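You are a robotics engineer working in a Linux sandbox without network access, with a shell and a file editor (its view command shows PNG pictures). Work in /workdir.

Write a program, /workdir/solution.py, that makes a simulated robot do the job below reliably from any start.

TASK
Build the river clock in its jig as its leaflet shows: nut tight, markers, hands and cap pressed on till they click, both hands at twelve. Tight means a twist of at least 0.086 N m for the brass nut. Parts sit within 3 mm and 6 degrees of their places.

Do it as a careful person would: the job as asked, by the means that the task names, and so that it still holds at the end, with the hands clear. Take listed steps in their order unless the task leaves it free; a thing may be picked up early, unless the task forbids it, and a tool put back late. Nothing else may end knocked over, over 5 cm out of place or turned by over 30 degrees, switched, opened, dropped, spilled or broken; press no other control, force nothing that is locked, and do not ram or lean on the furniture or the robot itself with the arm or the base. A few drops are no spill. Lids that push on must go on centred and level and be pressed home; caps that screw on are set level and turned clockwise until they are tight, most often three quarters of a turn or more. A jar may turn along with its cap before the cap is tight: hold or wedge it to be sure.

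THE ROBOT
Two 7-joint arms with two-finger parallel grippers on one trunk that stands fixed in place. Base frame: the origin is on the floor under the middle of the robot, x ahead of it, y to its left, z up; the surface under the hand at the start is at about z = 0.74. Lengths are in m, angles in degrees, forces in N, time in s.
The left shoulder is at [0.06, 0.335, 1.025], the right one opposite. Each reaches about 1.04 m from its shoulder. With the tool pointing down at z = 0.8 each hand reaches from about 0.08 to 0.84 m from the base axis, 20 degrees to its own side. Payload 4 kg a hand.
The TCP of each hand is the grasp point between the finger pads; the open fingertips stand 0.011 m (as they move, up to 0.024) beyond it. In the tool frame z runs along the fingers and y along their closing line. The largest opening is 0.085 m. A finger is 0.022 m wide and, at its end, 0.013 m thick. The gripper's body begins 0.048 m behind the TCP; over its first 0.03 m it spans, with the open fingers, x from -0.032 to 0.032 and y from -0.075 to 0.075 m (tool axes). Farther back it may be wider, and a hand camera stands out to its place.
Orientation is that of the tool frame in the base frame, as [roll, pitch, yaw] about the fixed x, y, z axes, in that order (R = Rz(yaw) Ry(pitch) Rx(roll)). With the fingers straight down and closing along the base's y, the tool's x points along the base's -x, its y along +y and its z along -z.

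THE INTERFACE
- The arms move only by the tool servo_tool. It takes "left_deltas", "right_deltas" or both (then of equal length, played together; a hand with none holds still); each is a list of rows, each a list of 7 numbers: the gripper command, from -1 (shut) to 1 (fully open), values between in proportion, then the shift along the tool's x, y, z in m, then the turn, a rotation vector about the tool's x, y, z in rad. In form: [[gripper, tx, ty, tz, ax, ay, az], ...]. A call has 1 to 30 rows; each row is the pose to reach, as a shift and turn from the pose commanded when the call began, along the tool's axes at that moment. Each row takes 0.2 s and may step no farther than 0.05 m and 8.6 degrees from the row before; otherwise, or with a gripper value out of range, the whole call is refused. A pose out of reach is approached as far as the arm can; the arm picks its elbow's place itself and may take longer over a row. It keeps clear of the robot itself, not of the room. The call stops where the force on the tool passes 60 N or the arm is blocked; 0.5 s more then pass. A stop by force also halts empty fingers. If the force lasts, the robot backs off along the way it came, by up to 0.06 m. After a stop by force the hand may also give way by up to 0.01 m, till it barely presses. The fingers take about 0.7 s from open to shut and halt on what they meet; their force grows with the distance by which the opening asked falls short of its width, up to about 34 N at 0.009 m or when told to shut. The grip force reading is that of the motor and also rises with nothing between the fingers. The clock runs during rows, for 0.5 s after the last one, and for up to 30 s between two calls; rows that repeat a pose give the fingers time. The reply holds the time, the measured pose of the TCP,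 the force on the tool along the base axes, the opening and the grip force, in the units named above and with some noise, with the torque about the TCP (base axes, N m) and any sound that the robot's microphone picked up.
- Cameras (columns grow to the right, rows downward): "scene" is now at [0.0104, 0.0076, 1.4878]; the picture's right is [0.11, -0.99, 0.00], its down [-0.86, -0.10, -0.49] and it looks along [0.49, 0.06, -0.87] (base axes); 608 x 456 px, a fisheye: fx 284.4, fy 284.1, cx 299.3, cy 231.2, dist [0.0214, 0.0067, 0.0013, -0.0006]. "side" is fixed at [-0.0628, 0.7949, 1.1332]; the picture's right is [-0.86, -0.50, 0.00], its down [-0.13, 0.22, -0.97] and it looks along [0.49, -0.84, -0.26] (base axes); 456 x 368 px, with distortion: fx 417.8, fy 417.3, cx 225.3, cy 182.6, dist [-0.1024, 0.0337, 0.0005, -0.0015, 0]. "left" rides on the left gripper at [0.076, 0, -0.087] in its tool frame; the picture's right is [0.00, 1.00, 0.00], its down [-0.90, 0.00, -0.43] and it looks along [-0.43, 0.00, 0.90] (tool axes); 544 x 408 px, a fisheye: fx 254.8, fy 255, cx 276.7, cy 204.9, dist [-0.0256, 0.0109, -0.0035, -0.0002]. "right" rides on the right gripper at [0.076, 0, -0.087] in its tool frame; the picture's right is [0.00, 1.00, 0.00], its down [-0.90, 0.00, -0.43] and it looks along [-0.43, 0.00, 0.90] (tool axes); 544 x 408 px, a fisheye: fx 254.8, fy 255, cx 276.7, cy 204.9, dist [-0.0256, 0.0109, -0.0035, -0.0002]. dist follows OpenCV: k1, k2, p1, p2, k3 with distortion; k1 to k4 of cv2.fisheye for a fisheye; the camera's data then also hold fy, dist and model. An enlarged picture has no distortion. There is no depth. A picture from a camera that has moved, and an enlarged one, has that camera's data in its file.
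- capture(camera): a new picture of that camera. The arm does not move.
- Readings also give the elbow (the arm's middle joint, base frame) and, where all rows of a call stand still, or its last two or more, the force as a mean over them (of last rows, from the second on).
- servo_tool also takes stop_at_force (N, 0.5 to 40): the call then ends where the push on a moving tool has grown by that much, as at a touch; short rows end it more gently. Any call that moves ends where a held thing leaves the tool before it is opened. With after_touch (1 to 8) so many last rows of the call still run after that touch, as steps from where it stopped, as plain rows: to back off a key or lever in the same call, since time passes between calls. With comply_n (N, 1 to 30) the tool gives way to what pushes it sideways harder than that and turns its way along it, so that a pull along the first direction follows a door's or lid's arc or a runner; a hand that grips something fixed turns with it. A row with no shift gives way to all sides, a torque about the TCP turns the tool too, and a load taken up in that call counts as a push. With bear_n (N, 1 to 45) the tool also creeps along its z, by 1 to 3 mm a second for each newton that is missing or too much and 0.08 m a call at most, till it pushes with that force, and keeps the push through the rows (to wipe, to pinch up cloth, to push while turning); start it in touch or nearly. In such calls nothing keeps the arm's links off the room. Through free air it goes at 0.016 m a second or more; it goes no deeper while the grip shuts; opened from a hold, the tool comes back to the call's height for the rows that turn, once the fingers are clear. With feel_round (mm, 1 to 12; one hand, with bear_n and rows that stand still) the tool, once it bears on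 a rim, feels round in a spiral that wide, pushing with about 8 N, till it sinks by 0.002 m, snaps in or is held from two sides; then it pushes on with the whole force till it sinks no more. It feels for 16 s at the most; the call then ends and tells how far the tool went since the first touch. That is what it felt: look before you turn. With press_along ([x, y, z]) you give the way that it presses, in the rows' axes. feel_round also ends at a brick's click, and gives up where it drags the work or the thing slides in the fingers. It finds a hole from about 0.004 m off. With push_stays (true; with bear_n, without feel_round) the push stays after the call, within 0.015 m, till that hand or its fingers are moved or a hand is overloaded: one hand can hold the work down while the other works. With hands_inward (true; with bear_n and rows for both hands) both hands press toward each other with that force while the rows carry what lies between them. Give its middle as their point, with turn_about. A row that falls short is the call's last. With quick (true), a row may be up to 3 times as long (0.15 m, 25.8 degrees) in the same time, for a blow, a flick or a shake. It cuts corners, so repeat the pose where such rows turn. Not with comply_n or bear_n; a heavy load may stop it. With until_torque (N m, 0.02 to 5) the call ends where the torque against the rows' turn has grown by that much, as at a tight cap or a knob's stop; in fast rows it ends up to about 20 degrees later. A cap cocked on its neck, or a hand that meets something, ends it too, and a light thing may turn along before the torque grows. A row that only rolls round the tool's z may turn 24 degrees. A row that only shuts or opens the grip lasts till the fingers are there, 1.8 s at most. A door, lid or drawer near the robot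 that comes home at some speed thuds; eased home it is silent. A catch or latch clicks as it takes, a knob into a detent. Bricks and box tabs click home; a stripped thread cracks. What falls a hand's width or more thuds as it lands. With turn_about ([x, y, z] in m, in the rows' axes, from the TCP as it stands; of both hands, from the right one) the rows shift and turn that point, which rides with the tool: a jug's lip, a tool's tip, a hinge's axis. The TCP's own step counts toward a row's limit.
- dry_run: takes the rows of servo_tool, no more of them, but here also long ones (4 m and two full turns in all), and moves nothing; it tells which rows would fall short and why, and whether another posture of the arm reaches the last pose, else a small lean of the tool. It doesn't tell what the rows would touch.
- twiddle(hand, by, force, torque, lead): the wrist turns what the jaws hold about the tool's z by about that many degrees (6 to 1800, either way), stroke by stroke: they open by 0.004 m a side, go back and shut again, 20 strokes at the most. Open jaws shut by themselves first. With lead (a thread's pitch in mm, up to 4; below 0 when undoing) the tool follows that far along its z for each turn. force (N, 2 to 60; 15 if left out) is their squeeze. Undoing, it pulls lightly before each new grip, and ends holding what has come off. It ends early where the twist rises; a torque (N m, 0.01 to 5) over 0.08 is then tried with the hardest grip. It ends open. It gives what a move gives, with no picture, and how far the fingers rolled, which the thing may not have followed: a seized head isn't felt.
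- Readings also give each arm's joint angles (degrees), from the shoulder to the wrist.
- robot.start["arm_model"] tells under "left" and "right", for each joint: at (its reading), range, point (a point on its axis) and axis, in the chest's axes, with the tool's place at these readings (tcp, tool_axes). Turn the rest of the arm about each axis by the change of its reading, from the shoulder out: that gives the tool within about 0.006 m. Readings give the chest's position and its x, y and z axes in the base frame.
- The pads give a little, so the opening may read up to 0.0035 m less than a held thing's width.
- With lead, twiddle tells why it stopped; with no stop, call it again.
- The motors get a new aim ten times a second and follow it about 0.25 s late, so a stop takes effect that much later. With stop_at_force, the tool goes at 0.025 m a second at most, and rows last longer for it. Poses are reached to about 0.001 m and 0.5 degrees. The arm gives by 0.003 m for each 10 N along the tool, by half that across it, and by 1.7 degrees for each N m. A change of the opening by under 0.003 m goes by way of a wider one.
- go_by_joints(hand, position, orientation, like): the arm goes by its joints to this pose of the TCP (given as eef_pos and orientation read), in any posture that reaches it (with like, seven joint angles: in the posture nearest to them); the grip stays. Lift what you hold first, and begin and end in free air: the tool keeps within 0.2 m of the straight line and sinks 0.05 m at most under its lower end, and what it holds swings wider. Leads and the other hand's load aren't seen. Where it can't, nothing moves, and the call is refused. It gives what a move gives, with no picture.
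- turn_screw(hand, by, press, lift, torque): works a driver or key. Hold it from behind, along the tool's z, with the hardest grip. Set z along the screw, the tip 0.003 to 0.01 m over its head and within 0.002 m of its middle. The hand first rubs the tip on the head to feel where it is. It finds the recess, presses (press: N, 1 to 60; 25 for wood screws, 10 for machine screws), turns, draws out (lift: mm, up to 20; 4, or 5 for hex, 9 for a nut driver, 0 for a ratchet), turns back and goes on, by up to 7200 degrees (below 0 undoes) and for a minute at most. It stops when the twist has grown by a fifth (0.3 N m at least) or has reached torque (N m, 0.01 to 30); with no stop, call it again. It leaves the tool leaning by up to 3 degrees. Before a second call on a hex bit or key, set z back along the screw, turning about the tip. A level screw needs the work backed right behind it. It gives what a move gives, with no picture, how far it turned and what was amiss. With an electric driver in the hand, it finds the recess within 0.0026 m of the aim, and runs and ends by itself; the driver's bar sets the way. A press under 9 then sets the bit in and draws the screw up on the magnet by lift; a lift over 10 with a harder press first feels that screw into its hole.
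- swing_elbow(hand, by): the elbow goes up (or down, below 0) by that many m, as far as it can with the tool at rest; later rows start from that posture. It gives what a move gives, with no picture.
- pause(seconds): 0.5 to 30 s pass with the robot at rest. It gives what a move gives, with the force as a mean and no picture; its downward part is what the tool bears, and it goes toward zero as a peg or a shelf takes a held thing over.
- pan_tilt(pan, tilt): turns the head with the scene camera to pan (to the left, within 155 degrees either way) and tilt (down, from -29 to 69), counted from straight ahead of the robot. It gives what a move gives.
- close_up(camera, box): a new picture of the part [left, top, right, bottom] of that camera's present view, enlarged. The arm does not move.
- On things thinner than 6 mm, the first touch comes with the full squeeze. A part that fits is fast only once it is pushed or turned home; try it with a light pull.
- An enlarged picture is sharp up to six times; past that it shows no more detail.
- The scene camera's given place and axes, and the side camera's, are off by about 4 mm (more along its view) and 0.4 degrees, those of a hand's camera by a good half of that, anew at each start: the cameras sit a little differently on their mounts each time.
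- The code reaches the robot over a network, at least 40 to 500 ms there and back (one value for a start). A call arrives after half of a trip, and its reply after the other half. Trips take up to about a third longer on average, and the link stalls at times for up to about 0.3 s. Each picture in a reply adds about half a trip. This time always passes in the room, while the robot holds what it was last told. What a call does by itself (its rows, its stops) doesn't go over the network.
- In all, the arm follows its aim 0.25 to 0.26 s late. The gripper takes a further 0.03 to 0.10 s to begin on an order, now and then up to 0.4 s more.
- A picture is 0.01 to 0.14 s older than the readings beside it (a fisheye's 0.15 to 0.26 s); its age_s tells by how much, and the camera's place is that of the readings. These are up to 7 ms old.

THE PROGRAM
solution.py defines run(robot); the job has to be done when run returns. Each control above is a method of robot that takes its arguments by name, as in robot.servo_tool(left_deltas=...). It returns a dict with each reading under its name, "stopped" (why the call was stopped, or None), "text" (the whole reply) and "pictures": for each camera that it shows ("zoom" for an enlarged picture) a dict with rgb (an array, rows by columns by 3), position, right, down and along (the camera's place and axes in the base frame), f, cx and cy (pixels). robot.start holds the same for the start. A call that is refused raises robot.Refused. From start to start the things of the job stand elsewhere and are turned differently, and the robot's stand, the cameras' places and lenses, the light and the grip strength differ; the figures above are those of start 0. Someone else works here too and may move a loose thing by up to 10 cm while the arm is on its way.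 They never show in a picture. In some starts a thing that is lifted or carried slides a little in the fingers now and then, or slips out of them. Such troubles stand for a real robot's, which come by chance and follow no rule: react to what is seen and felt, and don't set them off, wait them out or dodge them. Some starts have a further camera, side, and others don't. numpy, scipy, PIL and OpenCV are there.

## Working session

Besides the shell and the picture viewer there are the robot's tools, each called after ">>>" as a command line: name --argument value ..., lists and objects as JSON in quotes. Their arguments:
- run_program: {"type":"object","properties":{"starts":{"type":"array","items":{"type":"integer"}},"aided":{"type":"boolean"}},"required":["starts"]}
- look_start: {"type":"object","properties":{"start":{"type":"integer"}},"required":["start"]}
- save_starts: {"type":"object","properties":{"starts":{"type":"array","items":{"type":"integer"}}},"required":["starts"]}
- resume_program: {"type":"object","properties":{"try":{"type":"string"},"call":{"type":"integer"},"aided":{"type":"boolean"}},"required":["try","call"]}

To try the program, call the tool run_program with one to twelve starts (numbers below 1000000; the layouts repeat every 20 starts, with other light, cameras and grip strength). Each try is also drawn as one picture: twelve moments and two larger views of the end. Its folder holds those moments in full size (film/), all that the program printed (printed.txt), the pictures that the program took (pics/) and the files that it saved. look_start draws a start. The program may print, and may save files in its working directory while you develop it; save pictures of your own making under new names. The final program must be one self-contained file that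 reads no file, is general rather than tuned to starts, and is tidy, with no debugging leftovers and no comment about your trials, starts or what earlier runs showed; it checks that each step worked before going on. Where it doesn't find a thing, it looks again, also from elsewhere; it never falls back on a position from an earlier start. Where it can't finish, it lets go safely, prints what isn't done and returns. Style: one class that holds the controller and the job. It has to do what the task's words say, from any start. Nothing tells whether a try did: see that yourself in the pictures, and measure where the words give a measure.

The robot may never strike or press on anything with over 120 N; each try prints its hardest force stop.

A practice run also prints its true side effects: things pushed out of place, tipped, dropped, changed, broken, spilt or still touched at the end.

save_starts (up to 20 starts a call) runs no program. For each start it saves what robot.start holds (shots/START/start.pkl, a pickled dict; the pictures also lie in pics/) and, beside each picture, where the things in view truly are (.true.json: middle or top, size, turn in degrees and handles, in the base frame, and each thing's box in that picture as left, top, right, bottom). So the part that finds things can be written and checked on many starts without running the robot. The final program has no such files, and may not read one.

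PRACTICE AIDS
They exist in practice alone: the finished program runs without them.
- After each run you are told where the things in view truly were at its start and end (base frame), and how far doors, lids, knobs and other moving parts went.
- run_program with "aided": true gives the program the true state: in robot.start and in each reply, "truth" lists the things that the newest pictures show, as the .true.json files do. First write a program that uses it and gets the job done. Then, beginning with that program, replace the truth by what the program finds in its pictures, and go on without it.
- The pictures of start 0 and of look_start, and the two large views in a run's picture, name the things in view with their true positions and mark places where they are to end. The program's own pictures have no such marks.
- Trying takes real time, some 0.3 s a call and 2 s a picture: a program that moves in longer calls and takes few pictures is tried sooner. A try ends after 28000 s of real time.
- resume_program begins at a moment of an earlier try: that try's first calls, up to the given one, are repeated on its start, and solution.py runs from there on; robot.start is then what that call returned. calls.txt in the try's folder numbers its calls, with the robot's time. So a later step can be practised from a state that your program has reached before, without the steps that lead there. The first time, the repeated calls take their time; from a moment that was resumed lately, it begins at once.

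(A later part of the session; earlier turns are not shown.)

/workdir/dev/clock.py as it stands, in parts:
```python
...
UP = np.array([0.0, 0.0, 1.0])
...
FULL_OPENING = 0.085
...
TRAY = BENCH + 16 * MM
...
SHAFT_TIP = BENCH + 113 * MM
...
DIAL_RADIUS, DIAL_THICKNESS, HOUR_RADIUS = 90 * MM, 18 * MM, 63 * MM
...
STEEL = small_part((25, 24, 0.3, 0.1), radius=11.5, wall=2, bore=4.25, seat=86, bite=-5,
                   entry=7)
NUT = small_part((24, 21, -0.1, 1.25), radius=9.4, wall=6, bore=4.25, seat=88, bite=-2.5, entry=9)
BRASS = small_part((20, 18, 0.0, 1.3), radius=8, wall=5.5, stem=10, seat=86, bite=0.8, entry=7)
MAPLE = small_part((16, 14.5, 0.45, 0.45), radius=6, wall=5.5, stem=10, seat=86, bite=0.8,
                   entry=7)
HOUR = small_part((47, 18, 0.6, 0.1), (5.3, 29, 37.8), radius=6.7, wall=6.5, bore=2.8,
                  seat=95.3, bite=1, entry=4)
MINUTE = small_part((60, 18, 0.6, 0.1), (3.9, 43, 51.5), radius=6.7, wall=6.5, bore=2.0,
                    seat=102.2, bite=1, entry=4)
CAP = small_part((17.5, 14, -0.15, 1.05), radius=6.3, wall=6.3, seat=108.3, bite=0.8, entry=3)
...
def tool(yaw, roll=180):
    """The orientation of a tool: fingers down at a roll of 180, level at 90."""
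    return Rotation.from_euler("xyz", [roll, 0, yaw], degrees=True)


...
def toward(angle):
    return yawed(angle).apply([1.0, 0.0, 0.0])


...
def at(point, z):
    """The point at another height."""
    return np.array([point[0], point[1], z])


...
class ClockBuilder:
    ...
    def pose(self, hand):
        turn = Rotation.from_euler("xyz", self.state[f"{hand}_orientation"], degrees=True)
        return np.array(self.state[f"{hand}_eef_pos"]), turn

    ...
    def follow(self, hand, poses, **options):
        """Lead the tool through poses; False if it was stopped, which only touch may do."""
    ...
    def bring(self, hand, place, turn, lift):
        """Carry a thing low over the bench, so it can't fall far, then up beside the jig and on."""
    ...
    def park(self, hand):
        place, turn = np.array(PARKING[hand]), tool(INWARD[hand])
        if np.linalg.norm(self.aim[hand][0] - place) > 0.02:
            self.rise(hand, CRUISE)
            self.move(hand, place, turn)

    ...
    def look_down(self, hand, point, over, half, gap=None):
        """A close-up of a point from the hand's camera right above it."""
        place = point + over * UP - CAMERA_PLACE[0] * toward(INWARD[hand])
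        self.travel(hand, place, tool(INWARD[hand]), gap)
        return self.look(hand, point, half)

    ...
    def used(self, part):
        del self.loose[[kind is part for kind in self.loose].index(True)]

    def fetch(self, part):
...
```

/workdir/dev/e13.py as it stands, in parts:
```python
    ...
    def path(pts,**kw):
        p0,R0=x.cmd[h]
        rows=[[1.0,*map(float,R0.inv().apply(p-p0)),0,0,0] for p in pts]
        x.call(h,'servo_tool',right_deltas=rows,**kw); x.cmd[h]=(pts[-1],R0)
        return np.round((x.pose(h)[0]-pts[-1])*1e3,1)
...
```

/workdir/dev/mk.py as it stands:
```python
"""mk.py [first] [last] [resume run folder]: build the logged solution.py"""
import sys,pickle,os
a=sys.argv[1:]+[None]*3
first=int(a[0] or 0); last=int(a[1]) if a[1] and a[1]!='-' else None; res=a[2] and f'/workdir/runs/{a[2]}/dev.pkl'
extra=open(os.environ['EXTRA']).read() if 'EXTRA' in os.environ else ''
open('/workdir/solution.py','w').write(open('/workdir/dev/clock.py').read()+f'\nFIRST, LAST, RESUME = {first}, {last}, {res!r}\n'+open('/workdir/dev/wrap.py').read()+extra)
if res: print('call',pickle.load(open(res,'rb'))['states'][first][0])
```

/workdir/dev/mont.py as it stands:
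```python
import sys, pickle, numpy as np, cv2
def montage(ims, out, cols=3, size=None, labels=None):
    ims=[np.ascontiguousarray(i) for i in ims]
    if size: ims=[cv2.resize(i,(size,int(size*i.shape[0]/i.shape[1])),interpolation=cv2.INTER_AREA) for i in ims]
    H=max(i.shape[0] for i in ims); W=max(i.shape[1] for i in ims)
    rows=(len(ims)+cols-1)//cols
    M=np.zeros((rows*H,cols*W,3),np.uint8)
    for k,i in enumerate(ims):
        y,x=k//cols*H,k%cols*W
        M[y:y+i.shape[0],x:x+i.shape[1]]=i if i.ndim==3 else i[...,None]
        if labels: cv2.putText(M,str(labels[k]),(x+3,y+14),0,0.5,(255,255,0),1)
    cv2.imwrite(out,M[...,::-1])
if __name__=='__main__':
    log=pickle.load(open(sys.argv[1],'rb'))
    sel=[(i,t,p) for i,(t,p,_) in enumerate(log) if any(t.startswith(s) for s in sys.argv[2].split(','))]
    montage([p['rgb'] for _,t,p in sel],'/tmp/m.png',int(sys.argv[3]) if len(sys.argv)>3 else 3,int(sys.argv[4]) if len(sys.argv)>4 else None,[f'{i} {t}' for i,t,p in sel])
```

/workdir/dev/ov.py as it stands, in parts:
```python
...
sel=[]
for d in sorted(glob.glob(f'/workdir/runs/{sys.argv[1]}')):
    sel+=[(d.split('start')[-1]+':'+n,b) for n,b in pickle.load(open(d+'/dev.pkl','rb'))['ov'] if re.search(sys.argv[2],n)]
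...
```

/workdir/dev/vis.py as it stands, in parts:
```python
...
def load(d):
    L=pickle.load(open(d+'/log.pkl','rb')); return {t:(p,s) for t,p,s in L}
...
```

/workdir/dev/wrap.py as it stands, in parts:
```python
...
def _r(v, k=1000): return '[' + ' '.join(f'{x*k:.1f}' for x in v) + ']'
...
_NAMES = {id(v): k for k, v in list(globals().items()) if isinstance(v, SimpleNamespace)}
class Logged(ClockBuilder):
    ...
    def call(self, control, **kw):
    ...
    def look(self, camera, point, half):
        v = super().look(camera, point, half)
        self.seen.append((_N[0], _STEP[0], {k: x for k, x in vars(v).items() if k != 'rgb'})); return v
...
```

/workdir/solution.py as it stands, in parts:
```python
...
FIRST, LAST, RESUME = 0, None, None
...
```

>>> run_program --starts '[1,2,3,4,5,6]' --aided true

```text
start 1: the program ran to its end; ended at 1030 s after 474 calls; force stops 0; side effects: none; picture: runs/033_start1/film.png
truly, at the start (base frame, m): clock movement middle [0.38, 0.268, 0.772], turned -82.0 degrees; river dial middle [0.549, 0.302, 0.799], turned -70.0 degrees; rubber washer middle [0.624, -0.129, 0.757], turned -92.0 degrees; steel washer middle [0.56, -0.127, 0.757], turned -92.0 degrees; brass hour marker middle [0.353, -0.059, 0.755], turned -86.0 degrees; maple hour marker middle [0.356, -0.097, 0.755], turned -86.0 degrees; maple hour marker middle [0.359, -0.135, 0.755], turned -86.0 degrees; brass hour marker middle [0.362, -0.173, 0.755], turned -86.0 degrees; maple hour marker middle [0.365, -0.211, 0.755], turned -86.0 degrees; maple hour marker middle [0.368, -0.248, 0.755], turned -86.0 degrees; brass hour marker middle [0.395, -0.056, 0.755], turned -86.0 degrees; maple hour marker middle [0.398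, -0.094, 0.755], turned -86.0 degrees; maple hour marker middle [0.401, -0.132, 0.755], turned -86.0 degrees; brass hour marker middle [0.404, -0.169, 0.755], turned -86.0 degrees; maple hour marker middle [0.407, -0.207, 0.755], turned -86.0 degrees; maple hour marker middle [0.409, -0.245, 0.755], turned -86.0 degrees
truly, at the end (base frame, m): clock movement middle [0.465, 0.07, 0.821], turned -90.0 degrees; river dial middle [0.47, 0.07, 0.817], turned -89.0 degrees; rubber washer middle [0.465, 0.071, 0.806], turned -120.0 degrees; steel washer middle [0.465, 0.07, 0.827], turned -113.0 degrees; brass hour marker middle [0.402, 0.069, 0.824], turned -82.0 degrees; maple hour marker middle [0.433, 0.124, 0.824], turned -81.0 degrees; maple hour marker middle [0.52, 0.039, 0.824], turned -82.0 degrees; brass hour marker middle [0.528, 0.07, 0.824], turned -83.0 degrees; maple hour marker middle [0.496, 0.125, 0.824], turned -80.0 degrees; maple hour marker middle [0.411, 0.038, 0.824], turned -83.0 degrees; brass hour marker middle [0.394, -0.046, 0.763], turned -82.0 degrees; maple hour marker middle [0.497, 0.016, 0.824], turned -81.0 degrees; maple hour marker middle [0.434, 0.015, 0.824], turned -83.0 degrees; brass hour marker middle [0.466, 0.007, 0.824], turned -82.0 degrees; maple hour marker middle [0.41, 0.101, 0.825], turned -81.0 degrees; maple hour marker middle [0.519, 0.102, 0.824], turned -82.0 degrees
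marker 6: the right arm: stopped in row 9 (right hand): the held thing left the tool; the commanded pose is now the measured one
marker 9: it isn't to be seen
marker 9: it isn't to be seen
SKIPPED marker 9
The clock is built.
t 1030.3 calls 474

start 2: the program ran to its end; ended at 81 s after 47 calls; force stops 0; side effects: none; picture: runs/033_start2/film.png
truly, at the start (base frame, m): clock movement middle [0.388, 0.263, 0.772], turned -76.0 degrees; river dial middle [0.599, 0.29, 0.799], turned -100.0 degrees; rubber washer middle [0.554, -0.144, 0.757], turned -60.0 degrees; steel washer middle [0.499, -0.176, 0.757], turned -60.0 degrees; brass hour marker middle [0.36, -0.106, 0.755], turned -85.0 degrees; maple hour marker middle [0.364, -0.143, 0.755], turned -85.0 degrees; maple hour marker middle [0.367, -0.181, 0.755], turned -85.0 degrees; brass hour marker middle [0.37, -0.219, 0.755], turned -85.0 degrees; maple hour marker middle [0.374, -0.257, 0.755], turned -85.0 degrees; maple hour marker middle [0.377, -0.295, 0.755], turned -85.0 degrees; brass hour marker middle [0.402, -0.102, 0.755], turned -85.0 degrees; maple hour marker middle [0.405, -0.14, 0.755], turned -85.0 degrees; maple hour marker middle [0.409, -0.177, 0.755], turned -85.0 degrees; brass hour marker middle [0.412, -0.215, 0.755], turned -85.0 degrees; maple hour marker middle [0.416, -0.253, 0.755], turned -85.0 degrees; maple hour marker middle [0.419, -0.291, 0.755], turned -85.0 degrees
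truly, at the end (base frame, m): clock movement middle [0.466, 0.07, 0.821], turned -90.0 degrees; river dial middle [0.599, 0.29, 0.799], turned -100.0 degrees; rubber washer middle [0.554, -0.144, 0.757], turned -60.0 degrees; steel washer middle [0.499, -0.176, 0.757], turned -60.0 degrees; brass hour marker middle [0.36, -0.106, 0.755], turned -85.0 degrees; maple hour marker middle [0.364, -0.143, 0.755], turned -85.0 degrees; maple hour marker middle [0.367, -0.181, 0.755], turned -85.0 degrees; brass hour marker middle [0.37, -0.219, 0.755], turned -85.0 degrees; maple hour marker middle [0.374, -0.257, 0.755], turned -85.0 degrees; maple hour marker middle [0.377, -0.295, 0.755], turned -85.0 degrees; brass hour marker middle [0.402, -0.102, 0.755], turned -85.0 degrees; maple hour marker middle [0.405, -0.14, 0.755], turned -85.0 degrees; maple hour marker middle [0.409, -0.177, 0.755], turned -85.0 degrees; brass hour marker middle [0.412, -0.215, 0.755], turned -85.0 degrees; maple hour marker middle [0.416, -0.253, 0.755], turned -85.0 degrees; maple hour marker middle [0.419, -0.291, 0.755], turned -85.0 degrees
movement check: it isn't in the pocket
movement check: it isn't in the pocket
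Not done: movement check, rubber washer, dial, dial check, steel washer, nut, dial check, marker 12, marker 3, marker 6, marker 9, marker 1, marker 2, marker 4, marker 5, marker 7, marker 8, marker 10, marker 11, dial check, hour hand, minute hand, cap
t 80.6 calls 47

start 3: the program ran to its end; ended at 1141 s after 457 calls; force stops 0; side effects: none; picture: runs/033_start3/film.png
truly, at the start (base frame, m): clock movement middle [0.432, 0.22, 0.772], turned -125.0 degrees; river dial middle [0.416, 0.421, 0.799], turned -124.0 degrees; rubber washer middle [0.609, -0.119, 0.757], turned -93.0 degrees; steel washer middle [0.545, -0.116, 0.757], turned -93.0 degrees; brass hour marker middle [0.351, -0.151, 0.755], turned -80.0 degrees; maple hour marker middle [0.358, -0.188, 0.755], turned -80.0 degrees; maple hour marker middle [0.364, -0.225, 0.755], turned -80.0 degrees; brass hour marker middle [0.371, -0.263, 0.755], turned -80.0 degrees; maple hour marker middle [0.377, -0.3, 0.755], turned -80.0 degrees; maple hour marker middle [0.384, -0.338, 0.755], turned -80.0 degrees; brass hour marker middle [0.392, -0.143, 0.755], turned -80.0 degrees; maple hour marker middle [0.399, -0.181, 0.755], turned -80.0 degrees; maple hour marker middle [0.405, -0.218, 0.755], turned -80.0 degrees; brass hour marker middle [0.412, -0.256, 0.755], turned -80.0 degrees; maple hour marker middle [0.418, -0.293, 0.755], turned -80.0 degrees; maple hour marker middle [0.425, -0.331, 0.755], turned -80.0 degrees
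truly, at the end (base frame, m): clock movement middle [0.465, 0.07, 0.821], turned -90.0 degrees; river dial middle [0.472, 0.069, 0.817], turned -93.0 degrees; rubber washer middle [0.465, 0.07, 0.806], turned -120.0 degrees; steel washer middle [0.466, 0.07, 0.827], turned -115.0 degrees; brass hour marker middle [0.403, 0.072, 0.824], turned -82.0 degrees; maple hour marker middle [0.5, 0.123, 0.824], turned -83.0 degrees; maple hour marker middle [0.522, 0.099, 0.825], turned -78.0 degrees; brass hour marker middle [0.469, 0.133, 0.824], turned -82.0 degrees; maple hour marker middle [0.495, 0.014, 0.824], turned -82.0 degrees; maple hour marker middle [0.432, 0.017, 0.824], turned -84.0 degrees; brass hour marker middle [0.529, 0.067, 0.824], turned -82.0 degrees; maple hour marker middle [0.413, 0.104, 0.824], turned -82.0 degrees; maple hour marker middle [0.437, 0.126, 0.824], turned -84.0 degrees; brass hour marker middle [0.463, 0.007, 0.824], turned -82.0 degrees; maple hour marker middle [0.41, 0.041, 0.824], turned -84.0 degrees; maple hour marker middle [0.519, 0.036, 0.824], turned -83.0 degrees
nut: it doesn't come tight
nut: it isn't to be seen
SKIPPED nut
The clock is built.
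t 1140.9 calls 457

start 4: the program ran to its end; ended at 1042 s after 444 calls; force stops 0; side effects: none; picture: runs/033_start4/film.png
truly, at the start (base frame, m): clock movement middle [0.38, 0.289, 0.772], turned -98.0 degrees; river dial middle [0.546, 0.268, 0.799], turned -111.0 degrees; rubber washer middle [0.614, -0.104, 0.757], turned -89.0 degrees; steel washer middle [0.55, -0.104, 0.757], turned -89.0 degrees; brass hour marker middle [0.375, -0.071, 0.755], turned -98.0 degrees; maple hour marker middle [0.37, -0.108, 0.755], turned -98.0 degrees; maple hour marker middle [0.364, -0.146, 0.755], turned -98.0 degrees; brass hour marker middle [0.358, -0.183, 0.755], turned -98.0 degrees; maple hour marker middle [0.353, -0.221, 0.755], turned -98.0 degrees; maple hour marker middle [0.347, -0.259, 0.755], turned -98.0 degrees; brass hour marker middle [0.417, -0.077, 0.755], turned -98.0 degrees; maple hour marker middle [0.411, -0.114, 0.755], turned -98.0 degrees; maple hour marker middle [0.406, -0.152, 0.755], turned -98.0 degrees; brass hour marker middle [0.4, -0.189, 0.755], turned -98.0 degrees; maple hour marker middle [0.394, -0.227, 0.755], turned -98.0 degrees; maple hour marker middle [0.389, -0.265, 0.755], turned -98.0 degrees
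truly, at the end (base frame, m): clock movement middle [0.466, 0.07, 0.821], turned -90.0 degrees; river dial middle [0.471, 0.069, 0.817], turned -89.0 degrees; rubber washer middle [0.465, 0.07, 0.806], turned -114.0 degrees; steel washer middle [0.465, 0.069, 0.827], turned -113.0 degrees; brass hour marker middle [0.403, 0.068, 0.824], turned -100.0 degrees; maple hour marker middle [0.496, 0.124, 0.824], turned -98.0 degrees; maple hour marker middle [0.521, 0.039, 0.824], turned -101.0 degrees; brass hour marker middle [0.464, 0.132, 0.825], turned -99.0 degrees; maple hour marker middle [0.433, 0.123, 0.824], turned -99.0 degrees; maple hour marker middle [0.412, 0.036, 0.824], turned -101.0 degrees; brass hour marker middle [0.467, 0.006, 0.824], turned -100.0 degrees; maple hour marker middle [0.519, 0.102, 0.824], turned -100.0 degrees; maple hour marker middle [0.435, 0.014, 0.824], turned -100.0 degrees; brass hour marker middle [0.528, 0.07, 0.824], turned -100.0 degrees; maple hour marker middle [0.41, 0.099, 0.824], turned -100.0 degrees; maple hour marker middle [0.498, 0.015, 0.824], turned -100.0 degrees
The clock is built.
t 1041.5 calls 444

start 5: the program ran to its end; ended at 1135 s after 451 calls; force stops 0; side effects: none; picture: runs/033_start5/film.png
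truly, at the start (base frame, m): clock movement middle [0.377, 0.261, 0.772], turned -109.0 degrees; river dial middle [0.549, 0.27, 0.799], turned -120.0 degrees; rubber washer middle [0.672, -0.15, 0.757], turned -113.0 degrees; steel washer middle [0.613, -0.126, 0.757], turned -113.0 degrees; brass hour marker middle [0.348, -0.092, 0.755], turned -77.0 degrees; maple hour marker middle [0.356, -0.129, 0.755], turned -77.0 degrees; maple hour marker middle [0.364, -0.167, 0.755], turned -77.0 degrees; brass hour marker middle [0.373, -0.204, 0.755], turned -77.0 degrees; maple hour marker middle [0.381, -0.241, 0.755], turned -77.0 degrees; maple hour marker middle [0.389, -0.278, 0.755], turned -77.0 degrees; brass hour marker middle [0.388, -0.083, 0.755], turned -77.0 degrees; maple hour marker middle [0.397, -0.12, 0.755], turned -77.0 degrees; maple hour marker middle [0.405, -0.157, 0.755], turned -77.0 degrees; brass hour marker middle [0.414, -0.194, 0.755], turned -77.0 degrees; maple hour marker middle [0.422, -0.231, 0.755], turned -77.0 degrees; maple hour marker middle [0.43, -0.268, 0.755], turned -77.0 degrees
truly, at the end (base frame, m): clock movement middle [0.465, 0.07, 0.821], turned -90.0 degrees; river dial middle [0.471, 0.069, 0.817], turned -89.0 degrees; rubber washer middle [0.464, 0.069, 0.806], turned -147.0 degrees; steel washer middle [0.464, 0.07, 0.827], turned -145.0 degrees; brass hour marker middle [0.528, 0.07, 0.824], turned -78.0 degrees; maple hour marker middle [0.519, 0.102, 0.824], turned -77.0 degrees; maple hour marker middle [0.411, 0.037, 0.824], turned -77.0 degrees; brass hour marker middle [0.402, 0.068, 0.824], turned -78.0 degrees; maple hour marker middle [0.41, 0.1, 0.824], turned -78.0 degrees; maple hour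 marker middle [0.496, 0.124, 0.824], turned -79.0 degrees; brass hour marker middle [0.466, 0.006, 0.824], turned -77.0 degrees; maple hour marker middle [0.498, 0.015, 0.824], turned -78.0 degrees; maple hour marker middle [0.52, 0.039, 0.824], turned -78.0 degrees; brass hour marker middle [0.464, 0.132, 0.824], turned -77.0 degrees; maple hour marker middle [0.435, 0.014, 0.824], turned -78.0 degrees; maple hour marker middle [0.433, 0.123, 0.824], turned -78.0 degrees
The clock is built.
t 1135.0 calls 451

start 6: the program ran to its end; ended at 989 s after 441 calls; force stops 0; side effects: none; picture: runs/033_start6/film.png
truly, at the start (base frame, m): clock movement middle [0.392, 0.244, 0.772], turned -74.0 degrees; river dial middle [0.546, 0.356, 0.799], turned -98.0 degrees; rubber washer middle [0.59, -0.149, 0.757], turned -84.0 degrees; steel washer middle [0.527, -0.156, 0.757], turned -84.0 degrees; brass hour marker middle [0.344, -0.104, 0.755], turned -77.0 degrees; maple hour marker middle [0.353, -0.141, 0.755], turned -77.0 degrees; maple hour marker middle [0.361, -0.178, 0.755], turned -77.0 degrees; brass hour marker middle [0.37, -0.215, 0.755], turned -77.0 degrees; maple hour marker middle [0.379, -0.253, 0.755], turned -77.0 degrees; maple hour marker middle [0.387, -0.29, 0.755], turned -77.0 degrees; brass hour marker middle [0.385, -0.095, 0.755], turned -77.0 degrees; maple hour marker middle [0.394, -0.132, 0.755], turned -77.0 degrees; maple hour marker middle [0.402, -0.169, 0.755], turned -77.0 degrees; brass hour marker middle [0.411, -0.206, 0.755], turned -77.0 degrees; maple hour marker middle [0.419, -0.243, 0.755], turned -77.0 degrees; maple hour marker middle [0.428, -0.28, 0.755], turned -77.0 degrees
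truly, at the end (base frame, m): clock movement middle [0.465, 0.07, 0.821], turned -90.0 degrees; river dial middle [0.47, 0.07, 0.817], turned -89.0 degrees; rubber washer middle [0.464, 0.071, 0.806], turned -117.0 degrees; steel washer middle [0.465, 0.07, 0.827], turned -112.0 degrees; brass hour marker middle [0.464, 0.133, 0.824], turned -79.0 degrees; maple hour marker middle [0.41, 0.101, 0.824], turned -78.0 degrees; maple hour marker middle [0.495, 0.125, 0.824], turned -78.0 degrees; brass hour marker middle [0.528, 0.071, 0.824], turned -78.0 degrees; maple hour marker middle [0.434, 0.015, 0.824], turned -78.0 degrees; maple hour marker middle [0.497, 0.016, 0.824], turned -77.0 degrees; brass hour marker middle [0.402, 0.069, 0.824], turned -79.0 degrees; maple hour marker middle [0.519, 0.102, 0.824], turned -77.0 degrees; maple hour marker middle [0.411, 0.038, 0.824], turned -78.0 degrees; brass hour marker middle [0.466, 0.007, 0.824], turned -78.0 degrees; maple hour marker middle [0.52, 0.039, 0.824], turned -78.0 degrees; maple hour marker middle [0.432, 0.124, 0.824], turned -78.0 degrees
The clock is built.
t 989.4 calls 441
```

```bash
cd /workdir && cat > dev/st.py <<'E'
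"""st.py RUNGLOB: per-step summary: b=bear f=feel p=probe *=click, x=error"""
import sys,glob,re
for d in sorted(glob.glob(f'/workdir/runs/{sys.argv[1]}')):
    out=[]
    for l in open(d+'/trace.txt'):
        if l.startswith('=='):
            n=l.split(' after')[0].split(None,3)[3]; out.append(n.replace('marker ','m').split()[0][:5]+':')
        elif l.startswith('!!'): out[-1]+='X'
        elif out:
            if ' bear<' in l: out[-1]+='f' if 'went since' in l else 'b'
            elif 'probe<' in l: out[-1]+='p'
            if 'heard: snap' in l: out[-1]+='*'
            if 'thud' in l: out[-1]+='T'
    print(d.split('/')[-1],' '.join(o for o in out if not o.endswith(':')))
E
cat > dev/tr.sh <<'E'
#!/bin/bash
# tr.sh run first_step last_step
sed -n "/== step $2 /,/== step $3 /p" /workdir/runs/$1/trace.txt | sed 's/stopped in row/row/; s/(right hand)://; s/the right tool went since the first touch/went/; s/ 180.0,/ 180,/' | cut -c1-${4:-170}
E
chmod +x dev/tr.sh; python3 dev/st.py '033*'; dev/tr.sh 033_start2 2 3; dev/tr.sh 033_start3 7 8 | grep -v 'rise\|survey\|travel' | head -32;  dev/tr.sh 033_start1 11 12 | head -14 | grep -v TRUE;  dev/tr.sh 033_start1 11 12 | grep 'TRUE brass hour'
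```

```text
033_start1 movem:b rubbe:bbb steel:bb nut:bbf m12:bbf* m3:bbf* m6:Xbbf* m9:XX m1:bb* m2:b* m4:b* m5:b* m7:bbf* m8:bb* m10:b* m11:bb* hour:b* minut:b* cap:bbf*
033_start2 movem:bb movem:XX
033_start3 movem:b rubbe:bbf steel:bb nut:bbXX m12:b* m3:b* m6:b* m9:b* m1:b* m2:bbf* m4:bb* m5:bb* m7:bb* m8:b* m10:b* m11:bbf* hour:bbf* minut:bb* cap:bbff*
033_start4 movem:bbf rubbe:bbb steel:bb nut:bb m12:b* m3:b* m6:bb* m9:bbf* m1:b* m2:bb* m4:b* m5:bbf* m7:bb* m8:bbf* m10:bb* m11:bbf* hour:b* minut:b* cap:bbff*
033_start5 movem:b rubbe:bbbf steel:bb nut:bbf m12:bb* m3:bb* m6:bb* m9:bbf* m1:b* m2:bb* m4:b* m5:bb* m7:b* m8:b* m10:b* m11:bbf* hour:b* minut:b* cap:b*
033_start6 movem:b rubbe:bb steel:bbf nut:bb m12:bb* m3:b* m6:bbf* m9:bbb* m1:bb* m2:bb* m4:b* m5:b* m7:b* m8:b* m10:b* m11:bbf* hour:bbf* minut:b* cap:b*
== step 2 movement check after call 32
33 t65.1 settle<travel r [464.6 -7.8 918.7] 180.1,0.2,89.9 F[-0.6 -0.5 -0.4] op85.1
35 t66.8 grip<calibrate r [464.6 -7.8 918.7] 180,0.2,89.9 F[0.2 0.1 0.8] op60.5
    FIT#8 calibrate score 0.40 at [-0.8 0.1 3.5] yaw 0.0 d [-0.8 0.1 3.5] 0.0
37 t68.6 grip<calibrate r [464.6 -7.8 918.7] 180,0.2,89.9 F[0.0 -0.5 -0.5] op30.4
    FIT#9 calibrate score 0.33 at [-0.7 0.3 3.0] yaw 0.0 d [-0.7 0.3 3.0] 0.0
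    FIT#10 check_movement score 0.67 at [463.1 70.7 789.0] yaw -0.0 d [-2.6 1.5 0.0] 0.0
!!  movement check RuntimeError("it isn't in the pocket")
40 t72.2 settle<travel r [464.2 -7.5 918.5] 180,0.2,89.9 F[-0.2 -0.3 -0.8] op30.4
42 t74.0 grip<calibrate r [464.2 -7.4 918.8] 180,0.2,89.9 F[-0.1 1.1 0.2] op59.8
    FIT#11 calibrate score 0.37 at [-0.2 -0.1 2.4] yaw 0.0 d [-0.2 -0.1 2.4] 0.0
44 t76.1 grip<calibrate r [464.2 -7.4 918.8] 180,0.2,89.9 F[0.0 -1.3 -0.6] op29.8
    FIT#12 calibrate score 0.31 at [-0.3 0.1 1.9] yaw 0.0 d [-0.3 0.1 1.9] 0.0
    FIT#13 check_movement score 0.68 at [463.3 70.2 789.0] yaw 0.2 d [-2.5 1.0 0.0] 0.2
!!  movement check RuntimeError("it isn't in the pocket")
== step 3 clearing the right hand after call 46
== step 7 nut after call 107
    FIT#33 see<fetch score 0.44 at [606.0 -173.0 756.0] yaw 0.0 d [-4.0 5.0 0.0] 0.0
112 t216.0 settle<fetch r [605.0 -172.1 779.1] 180,-0.3,119.7 F[0.3 0.8 0.3] op29.9
114 t218.6 settle<fetch r [605.8 -172.6 778.4] 180,-0.3,119.7 F[0.1 0.2 0.2] op29.9
115 t219.7 grip<take r [606.0 -172.9 778.9] 180,-0.2,120.2 F[0.4 -0.3 0.1] op18.3
118 t227.2 settle<bring r [464.9 70.5 888.3] 179.9,-0.2,130.0 F[0.1 -0.2 0.6] op18.3
119 t228.0 settle<bring r [464.8 70.5 888.3] 179.9,-0.2,130.0 F[-0.5 0.4 0.5] op18.3
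    FIT#34 see<offer score 0.41 at [466.5 69.1 865.4] yaw 130.0 d [1.6 -1.3 0.0] 0.0
121 t229.7 lower<set_nut r [463.4 72.7 881.3] 180,-0.1,130.0 F[-0.3 0.2 -0.9] op18.3
122 t233.2 bear<lower r [462.3 72.5 862.3] 180,-0.2,130.0 F[0.5 0.0 0.3] op18.3
124 t237.5 bear<lower r [464.0 71.8 856.0] 180,-0.1,130.0 F[-0.4 -1.4 5.1] op18.3
126 t243.0 set_nut<traced r [465.2 69.9 855.6] 179.9,-0.4,-10.0 F[2.7 -1.7 2.8] op17.3
128 t244.7 grip<set_nut r [464.1 69.4 854.8] 180.1,0.0,-10.1 F[0.2 0.7 0.0] op26.6
129 t245.8 shift<set_nut r [463.8 69.6 860.2] 180.1,0.0,-10.1 F[-0.7 -0.2 0.3] op26.6
130 t303.1 set_nut<traced r [464.9 70.5 857.9] 180.5,0.3,-10.5 F[-0.5 -0.3 -0.2] op27.4 fingers rolled: 720.0 strokes: 6
131 t361.6 set_nut<traced r [465.3 69.8 858.6] 181.0,0.6,-10.9 F[0.7 -0.5 0.2] op27.2 fingers rolled: 720.0 strokes: 6
132 t399.7 set_nut<traced r [466.6 70.7 860.0] 181.6,-0.6,39.5 F[0.4 0.4 -0.4] op5.4 fingers rolled: 310.0 strokes: 3 stopped: the grip shut on nothing
133 t443.0 set_nut<traced r [465.3 70.1 859.6] 180.4,2.1,-58.7 F[-0.1 0.4 -0.1] op12.9 fingers rolled: 239.0 strokes: 5 stopped: it turns too hard, or the strokes slip, a
134 t501.1 set_nut<traced r [465.2 69.3 860.8] 181.2,0.5,5.4 F[1.0 0.7 -0.3] op12.9 fingers rolled: 270.0 strokes: 8 stopped: it turns too hard, or the strokes slip, at a
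135 t543.1 set_nut<traced r [465.5 68.0 861.9] 179.4,1.5,-88.3 F[0.2 -0.3 0.0] op12.9 fingers rolled: 234.0 strokes: 5 stopped: it turns too hard, or the strokes slip, at
!!  nut RuntimeError("it doesn't come tight")
!!  nut RuntimeError("it isn't to be seen")
== step 8 dial check after call 150
== step 11 marker 6 after call 182
183 t527.4 rise<travel r [466.5 6.7 912.4] 180.1,-0.1,90.0 F[0.0 0.2 0.0] op21.5
185 t530.9 settle<travel r [395.2 -57.9 811.2] 179.9,-0.1,90.1 F[-0.4 0.3 -0.5] op26.7
    FIT#45 see<fetch score 0.52 at [395.2 -57.0 756.0] yaw 0.0 d [0.2 1.0 0.0] 0.0
187 t533.6 settle<fetch r [395.2 -57.6 780.7] 179.9,0.0,90.1 F[0.1 0.9 -0.3] op26.7
188 t534.6 grip<take r [395.3 -57.5 780.7] 179.9,-0.1,90.1 F[0.2 0.2 0.0] op15.9
189 t535.9 rise<bring r [396.1 -57.7 804.3] 180,-0.1,90.1 F[-0.4 -0.7 -0.4] op15.9
191 t539.0 settle<bring r [396.1 -20.1 900.7] 180,-0.1,90.2 F[-0.7 0.7 -0.6] op0.0 row 9  the held thing left the tool;  the measured one
!!  marker 6 RuntimeError('the right arm: row 9  the held thing left the tool; the commanded pose is now the measured one')
192 t540.3 rise<park r [395.6 -20.5 915.5] 179.9,-0.1,90.1 F[0.8 0.8 0.4] op0.0
194 t544.0 park<report r [449.9 -269.7 1040.0] 180,0.0,90.1 F[-0.4 -0.1 0.2] op0.0
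   TRUE brass hour marker [0.353, -0.06, 0.755] tilt 0 [0.746, 0.763]
   TRUE brass hour marker [0.528, 0.071, 0.824] tilt 0 [0.815, 0.833]
   TRUE brass hour marker [0.395, -0.046, 0.763] tilt 0 [0.754, 0.771]
   TRUE brass hour marker [0.466, 0.006, 0.824] tilt 1 [0.815, 0.833]
```

```bash
cd /workdir && cat > dev/bias.py <<'E'
import sys,glob,re,numpy as np
def pos(l): return np.array([float(x) for x in re.search(r'\[([^\]]*)\]',l).group(1).split()])
for d in sorted(glob.glob(f'/workdir/runs/{sys.argv[1]}')):
    name=None; M=[]; out=[]
    for l in open(d+'/trace.txt'):
        if l.startswith('=='): name=l.split(' after')[0].split(None,3)[3]; first=None
        if 'PLACE' in l: first=pos(l)
        if ' lower<' in l and first is None: first=pos(l)
        if 'grip<release' in l and first is not None:
            e=pos(l)-first
            if name.startswith('marker'): M.append(e[:2])
            else: out.append(f'{name[:4]} {e[0]:.1f},{e[1]:.1f}')
        if 'confirm score' in l: out.append('('+' '.join(re.search(r'at \[(\S+) (\S+)',l).groups())+')')
        if 'check_' in l and 'FIT' in l: out.append('<'+' '.join(re.search(r'at \[(\S+) (\S+)',l).groups())+'>')
    if M: print(d[-6:],'markers',np.mean(M,0).round(1),np.std(M,0).round(1),' '.join(out))
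E
python3 dev/bias.py '033*'; dev/tr.sh 033_start4 24 25 | tail -12;  dev/tr.sh 033_start5 12 14 | tail -30 | cut -c1-150
```

```text
start1 markers [0.5 0.8] [1.8 1.6] <463.8 69.9> rubb 0.5,0.2 (463.2 70.5) <463.8 69.9> stee 0.6,0.4 (463.8 69.7) (465.5 71.1) <463.1 70.7> <464.6 70.2> hour -1.0,2.1 (464.0 69.2) minu 0.9,1.2 (464.7 69.2) cap 1.1,-0.3 (464.7 68.4)
start3 markers [-0. -0.] [1.1 0.9] <463.9 69.4> rubb 0.3,0.9 (465.0 69.6) <464.4 70.4> stee 0.2,-0.3 (463.5 69.2) <465.4 70.4> <466.7 70.7> hour -1.5,0.2 (466.2 70.0) minu -0.7,1.4 (466.3 70.1) cap -2.2,0.0 (465.2 69.2)
start4 markers [-0.3 -0.2] [0.8 1.1] <464.9 70.4> rubb 0.2,1.5 (464.5 71.5) <465.1 70.2> stee -0.5,1.7 (464.4 70.2) (464.7 70.4) <464.9 70.9> <465.4 69.4> hour -0.4,-1.4 (466.0 69.7) minu 0.5,-0.4 (464.8 69.4) cap -0.9,1.8 (464.5 69.3)
start5 markers [-0.2 -0. ] [1.3 1.3] <465.7 70.7> rubb 0.6,-0.1 (465.5 71.0) <464.4 71.2> stee 1.4,-0.6 (465.0 71.0) (465.7 70.0) <464.9 71.0> <464.9 69.7> hour 2.1,2.3 (466.0 70.3) minu 0.4,-0.5 (464.7 69.7) cap -1.6,0.9 (464.5 69.7)
start6 markers [-0.3 -0.8] [0.9 1.2] <464.8 69.3> rubb -0.6,-0.9 (465.1 69.1) <464.5 68.3> stee -2.0,4.9 (464.4 70.2) (464.6 70.3) <464.8 70.3> <464.5 70.3> hour -0.5,-0.1 (465.1 70.2) minu -1.5,-0.3 (465.1 69.6) cap -0.3,0.4 (464.7 69.3)
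    FIT#81 see<offer score 0.44 at [465.3 69.3 865.5] yaw 90.0 d [-0.3 0.5 0.0] 0.0
426 t997.3 lower<click r [466.0 69.1 881.6] 179.9,-0.1,89.8 F[-0.6 -0.3 -0.2] op12.4
427 t1001.0 bear<lower r [466.6 69.5 877.8] 179.8,-0.1,89.8 F[0.6 0.1 2.0] op12.4
429 t1006.2 bear<lower r [467.0 70.0 877.8] 179.9,-0.2,89.8 F[0.8 -0.2 3.3] op12.4
431 t1016.4 bear<lower r [465.5 71.4 876.1] 180.1,0.7,89.9 F[0.4 -0.3 2.2] op12.4 went: [-0.0003, 0.0021, -0.0028] row 15  it sank and bears again, or is held from two si
434 t1027.2 bear<lower r [465.5 70.0 875.2] 180.3,0.1,90.2 F[-0.4 -0.1 1.3] op12.4 went: [-0.0001, -0.0002, -0.0027] row 15  it sank and bears again, or is held from two 
436 t1030.7 shift<probe r [465.1 70.8 873.3] 180.2,0.1,90.2 F[0.2 0.6 -0.9] op12.2 heard: snap row 9  touch
437 t1031.7 grip<release r [465.1 70.9 873.4] 180.2,0.1,90.2 F[-0.3 0.0 -0.3] op18.0
438 t1033.0 rise<confirm r [464.8 71.3 883.2] 180.1,0.1,90.3 F[0.1 -0.5 -0.1] op18.0
440 t1035.7 settle<confirm r [463.6 69.8 888.5] 180.2,0.1,90.3 F[0.7 0.1 0.5] op33.2
    FIT#82 see<confirm score 0.59 at [464.5 69.3 848.3] yaw 0.0 d [-0.8 -0.1 0.0] 0.0
== step 25 clearing the right hand after call 441
212 t627.6 grip<take r [413.5 -194.2 781.4] 179.9,0.0,90.0 F[-0.2 0.0 -0.1] op15.6
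213 t629.3 rise<bring r [414.7 -194.6 806.7] 179.9,0.0,90.0 F[0.2 0.5 0.3] op15.6
215 t636.0 settle<bring r [462.4 132.5 899.7] 179.9,0.1,90.0 F[0.3 -0.2 -0.8] op15.6
216 t637.7 settle<bring r [462.4 132.3 899.9] 179.9,0.0,90.0 F[-0.1 -0.2 0.0] op15.6
217 t639.8 settle<offer r [463.5 133.3 874.4] 179.9,0.0,90.0 F[0.9 -0.2 -0.8] op15.6
    FIT#51 see<offer score 0.45 at [464.2 133.5 849.0] yaw 90.0 d [0.7 1.1 0.0] 0.0
    FIT#52 set_marker score 0.31 at [465.7 133.7 826.0] yaw 0.0 d [2.9 -0.3 0.0] 0.0
219 t642.4 lower<click r [466.3 132.9 865.9] 179.9,0.1,90.0 F[-0.1 -1.3 0.1] op15.6
220 t646.3 bear<lower r [465.8 133.8 861.7] 179.9,0.0,90.0 F[0.7 -1.7 2.5] op15.6
222 t651.2 bear<lower r [465.4 132.6 859.9] 180,0.1,90.0 F[-1.8 -0.6 2.4] op15.6
224 t663.2 bear<lower r [465.7 130.9 856.2] 179.9,-0.5,90.0 F[0.0 0.6 1.2] op15.6 went: [-0.0001, -0.0015, -0.0032] row 15  it sank and bears again, o
226 t667.6 shift<probe r [465.1 132.1 850.7] 179.9,-0.5,90.1 F[-0.2 1.2 0.5] op15.6 heard: snap row 11  touch
227 t668.9 grip<release r [465.5 131.7 850.7] 179.9,-0.5,90.1 F[0.4 0.2 0.7] op22.0
== step 13 marker 1 after call 227
228 t670.8 rise<travel r [464.8 129.3 914.5] 179.9,-0.5,90.1 F[0.6 0.4 -0.9] op22.0
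230 t675.9 settle<travel r [404.7 -159.0 810.9] 180,0.0,90.0 F[0.1 -0.6 0.6] op22.7
    FIT#53 see<fetch score 0.54 at [405.0 -157.4 756.0] yaw 0.0 d [0.5 0.6 0.0] 0.0
232 t679.1 settle<fetch r [405.0 -155.9 783.0] 179.9,-0.1,90.0 F[-0.9 -0.6 -0.7] op22.7
234 t682.2 settle<fetch r [405.4 -157.3 781.4] 179.9,-0.1,90.0 F[0.0 0.0 0.2] op22.7
235 t683.8 grip<take r [405.3 -157.3 781.6] 179.9,-0.1,90.0 F[-0.6 0.0 -0.5] op11.6
236 t685.4 rise<bring r [404.2 -158.0 806.4] 179.9,-0.1,90.0 F[0.0 0.1 -0.7] op11.6
238 t692.0 settle<bring r [519.2 41.2 900.1] 179.9,-0.1,90.0 F[-0.8 -0.1 0.1] op11.6
239 t694.0 settle<offer r [520.1 40.0 873.8] 180,0.0,90.0 F[0.2 -0.4 0.9] op11.6
    FIT#54 see<offer score 0.37 at [520.6 39.8 848.2] yaw 90.0 d [0.5 0.0 0.0] 0.0
    FIT#55 set_marker score 0.57 at [521.7 39.0 826.0] yaw 0.0 d [1.9 -1.1 0.0] 0.0
241 t696.7 lower<click r [522.7 39.1 864.8] 180,0.0,89.9 F[1.0 0.3 0.8] op11.6
242 t700.6 bear<lower r [522.2 38.4 858.1] 179.9,-0.1,90.0 F[-0.8 -0.3 2.9] op11.6
244 t704.7 shift<probe r [520.5 40.1 851.0] 179.8,-0.2,90.1 F[-3.5 -3.0 12.6] op11.6 heard: snap
245 t706.4 grip<release r [520.4 40.0 850.9] 180.1,-0.1,90.2 F[0.7 0.2 -0.2] op17.6
== step 14 marker 2 after call 245
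```

```bash
cd /workdir && cat >> dev/wrap.py <<'E'
def restore(robot):
    old = _pk.load(open(RESUME, 'rb')); b = Logged.__new__(Logged); _N[0], d = old['states'][FIRST]; vars(b).update(_pk.loads(d))
    b.robot, b.lens, b.views = robot, old['lens'], [SimpleNamespace(**v) for v in old['views']]; b.count -= 1
    b.loose = [globals()[n] for n in b.loose]; b.stock = [(globals()[n], q) for n, q in b.stock]
    return b
E
cat > /tmp/x1.py <<'E'

def run(robot):
    b = restore(robot); h = 'right'; rng = np.random.default_rng(int(abs(b.stock[0][1][0]) * 1e4)); data = dict(first=b.views)
    def survey():
        b.park(h); v = [b.look("scene", np.array([0.48, y, TRAY]), 0.22) for y in (0.34, 0.07, -0.2)]
        th = b.call('capture', camera='scene')['truth']; th = th['things'] if isinstance(th, dict) else th
        return v, th
    data['before'] = survey()
    for part in [STEEL, NUT, HOUR, MINUTE, CAP] + [BRASS] * 4 + [MAPLE] * 8:
        try: b.fetch(part)
        except RuntimeError as e: print(_NAMES[id(part)], e); continue
        b.used(part)
        target = b.axis + (HOUR_RADIUS * toward(30 * rng.integers(12)) if part.stem else 0)
        rec = []; f0 = b.follow; an = b.anchor; a0 = b.aim[h]
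        def fake(hand, poses, **o): rec.extend(poses); b.aim[hand] = poses[-1]; return True
        b.follow = fake; b.anchor = lambda *a: None
        b.bring(h, at(target, SHAFT_TIP + 0.012 + part.stem + b.in_hand[2]), tool(0 if part.blade.size else 90), 0.014 + part.stem)
        del b.follow, b.anchor; b.aim[h] = a0
        k = int(rng.integers(3, len(rec) - 3)); rec = rec[:k + 3]
        if len(rec) > 20: b.follow(h, rec[:-10]); k -= len(rec) - 10; rec = rec[-10:]
        rows = b.rows(h, rec)['right_deltas']
        for r in rows[k:]: r[0] = 2 * (2 * part.radius + 0.012) / FULL_OPENING - 1
        b.call('servo_tool', right_deltas=rows); b.aim[h] = b.pose(h); b.gap[h] = 2 * part.radius + 0.012
        print(_NAMES[id(part)], 'dropped at', _r(rec[k + 1][0] - b.in_hand[2] * UP))
    data['after'] = survey()
    for t in data['after'][1]:
        if any(k in t['name'] for k in ('washer', 'marker', 'nut', 'hand', 'cap')) and 'holder' not in t['name']: print(t['name'][:6], t['centre'], t.get('tilt'))
    data['hand'] = [b.look_down(h, np.array([x, y, TRAY]), 0.25, 0.2) for x, y in ((0.4, -0.2), (0.6, -0.2), (0.6, 0.05), (0.4, 0.05))]
    cv = lambda vs: [vars(v) for v in vs]
    _pk.dump(dict(first=cv(data['first']), before=cv(data['before'][0]), after=cv(data['after'][0]), truth=data['after'][1], hand=cv(data['hand'])), open('drops.pkl', 'wb'))
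E
EXTRA=/tmp/x1.py python3 dev/mk.py 6 7 033_start4
```

```text
call 92
```

>>> resume_program --try "033_start4" --call 92 --aided true

```text
start 4: the program ran to its end; ended at 496 s after 176 calls; force stops 0; side effects: none; picture: runs/034_start4/film.png
truly, at the start (base frame, m): clock movement middle [0.38, 0.289, 0.772], turned -98.0 degrees; river dial middle [0.546, 0.268, 0.799], turned -111.0 degrees; rubber washer middle [0.614, -0.104, 0.757], turned -89.0 degrees; steel washer middle [0.55, -0.104, 0.757], turned -89.0 degrees; brass hour marker middle [0.375, -0.071, 0.755], turned -98.0 degrees; maple hour marker middle [0.37, -0.108, 0.755], turned -98.0 degrees; maple hour marker middle [0.364, -0.146, 0.755], turned -98.0 degrees; brass hour marker middle [0.358, -0.183, 0.755], turned -98.0 degrees; maple hour marker middle [0.353, -0.221, 0.755], turned -98.0 degrees; maple hour marker middle [0.347, -0.259, 0.755], turned -98.0 degrees; brass hour marker middle [0.417, -0.077, 0.755], turned -98.0 degrees; maple hour marker middle [0.411, -0.114, 0.755], turned -98.0 degrees; maple hour marker middle [0.406, -0.152, 0.755], turned -98.0 degrees; brass hour marker middle [0.4, -0.189, 0.755], turned -98.0 degrees; maple hour marker middle [0.394, -0.227, 0.755], turned -98.0 degrees; maple hour marker middle [0.389, -0.265, 0.755], turned -98.0 degrees
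truly, at the end (base frame, m): clock movement middle [0.465, 0.07, 0.821], turned -90.0 degrees; river dial middle [0.477, 0.175, 0.791], turned -70.0 degrees; rubber washer middle [0.465, 0.07, 0.806], turned -115.0 degrees; steel washer middle [0.549, -0.104, 0.757], turned -85.0 degrees; brass hour marker middle [0.414, 0.066, 0.765], turned -125.0 degrees; maple hour marker middle [0.479, -0.08, 0.745], turned 146.0 degrees; maple hour marker middle [0.395, -0.046, 0.749], turned -60.0 degrees; brass hour marker middle [0.366, -0.148, 0.76], turned -40.0 degrees; maple hour marker middle [0.364, -0.19, 0.763], turned -104.0 degrees; maple hour marker middle [0.379, 0.073, 0.767], turned 31.0 degrees; brass hour marker middle [0.417, -0.049, 0.747], turned -132.0 degrees; maple hour marker middle [0.455, -0.041, 0.746], turned -74.0 degrees; maple hour marker middle [0.406, -0.047, 0.748], turned -122.0 degrees; brass hour marker middle [0.441, -0.091, 0.747], turned -102.0 degrees; maple hour marker middle [0.395, 0.014, 0.763], turned -13.0 degrees; maple hour marker middle [0.449, -0.066, 0.75], turned -60.0 degrees
STEEL dropped at [539.1 -84.1 770.3]
NUT dropped at [465.1 70.2 865.0]
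HOUR dropped at [487.0 -4.4 865.0]
MINUTE dropped at [540.1 -227.4 769.1]
CAP dropped at [471.9 51.7 865.0]
BRASS dropped at [440.2 -68.3 798.5]
BRASS dropped at [417.4 -61.4 817.8]
BRASS dropped at [402.1 70.2 875.0]
BRASS dropped at [370.1 -112.3 780.0]
MAPLE dropped at [419.7 -60.0 837.0]
MAPLE dropped at [487.6 -33.9 875.0]
MAPLE dropped at [418.7 -4.1 875.0]
MAPLE dropped at [429.5 107.0 875.0]
MAPLE dropped at [401.4 52.8 875.0]
MAPLE dropped at [384.9 -151.0 779.3]
MAPLE dropped at [433.6 15.6 875.0]
MAPLE dropped at [407.6 -53.8 855.8]
rubber [0.465, 0.07, 0.806] 0
steel  [0.549, -0.104, 0.757] 0
brass  [0.414, 0.066, 0.765] 72
maple  [0.479, -0.08, 0.745] 74
maple  [0.395, -0.046, 0.749] 180
brass  [0.366, -0.148, 0.76] 65
maple  [0.364, -0.19, 0.763] 0
maple  [0.379, 0.073, 0.767] 180
brass  [0.417, -0.049, 0.747] 73
maple  [0.455, -0.041, 0.746] 90
maple  [0.406, -0.047, 0.748] 42
brass  [0.441, -0.091, 0.747] 71
maple  [0.395, 0.014, 0.763] 74
maple  [0.449, -0.066, 0.75] 139
```

```bash
cd /workdir && python3 -c "
import pickle,sys,cv2,numpy as np
sys.path.insert(0,'dev')
from mont import montage
d=pickle.load(open('runs/034_start4/drops.pkl','rb'))
print([v['rgb'].shape for v in d['after']+d['hand']])
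montage([d['before'][1]['rgb'],d['after'][1]['rgb'],d['after'][2]['rgb'],d['hand'][0]['rgb'],d['hand'][1]['rgb'],d['hand'][3]['rgb']],'/tmp/m.png',3,520,['before','after','after','h0','h1','h3'])
"; head -c 600 runs/034_start4/calls.txt; grep -n "^9[0-9]\|^8[0-9]" runs/033_start4/calls.txt | cut -c1-80 | tail -14
```

```text
[(608, 608, 3), (608, 608, 3), (608, 608, 3), (544, 544, 3), (544, 544, 3), (544, 544, 3), (544, 544, 3)]
1 2.6 s go_by_joints
2 6.5 s go_by_joints
3 7.8 s pan_tilt
4 7.9 s capture
5 8.2 s close_up
6 8.4 s close_up
7 8.6 s close_up
8 13.1 s servo_tool
9 13.1 s close_up
10 14.5 s servo_tool
11 14.6 s close_up
12 16.3 s servo_tool
13 16.5 s close_up
14 16.9 s close_up
15 25.5 s servo_tool
16 25.6 s close_up
17 30.1 s servo_tool
18 31.8 s servo_tool
19 33.4 s servo_tool
20 35.8 s servo_tool
21 36.7 s go_by_joints
22 39.7 s servo_tool
23 41.5 s servo_tool
24 42.9 s servo_tool
25 46.6 s servo_tool
26 47.4 s go_by_joints
27 51.1 s servo_tool
28 52.1 s go_by_joints
29 60.5 s servo_tool
30 61.4 s go_by_jo86:86 172.6 s servo_tool
87:87 172.8 s close_up
88:88 177.4 s servo_tool
89:89 181.5 s servo_tool
90:90 184.3 s servo_tool
91:91 187.0 s servo_tool
92:92 187.1 s close_up
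93:93 190.9 s servo_tool
94:94 191.1 s close_up
95:95 193.8 s servo_tool
96:96 194.9 s servo_tool
97:97 196.4 s servo_tool
98:98 197.3 s go_by_joints
99:99 202.4 s servo_tool
```

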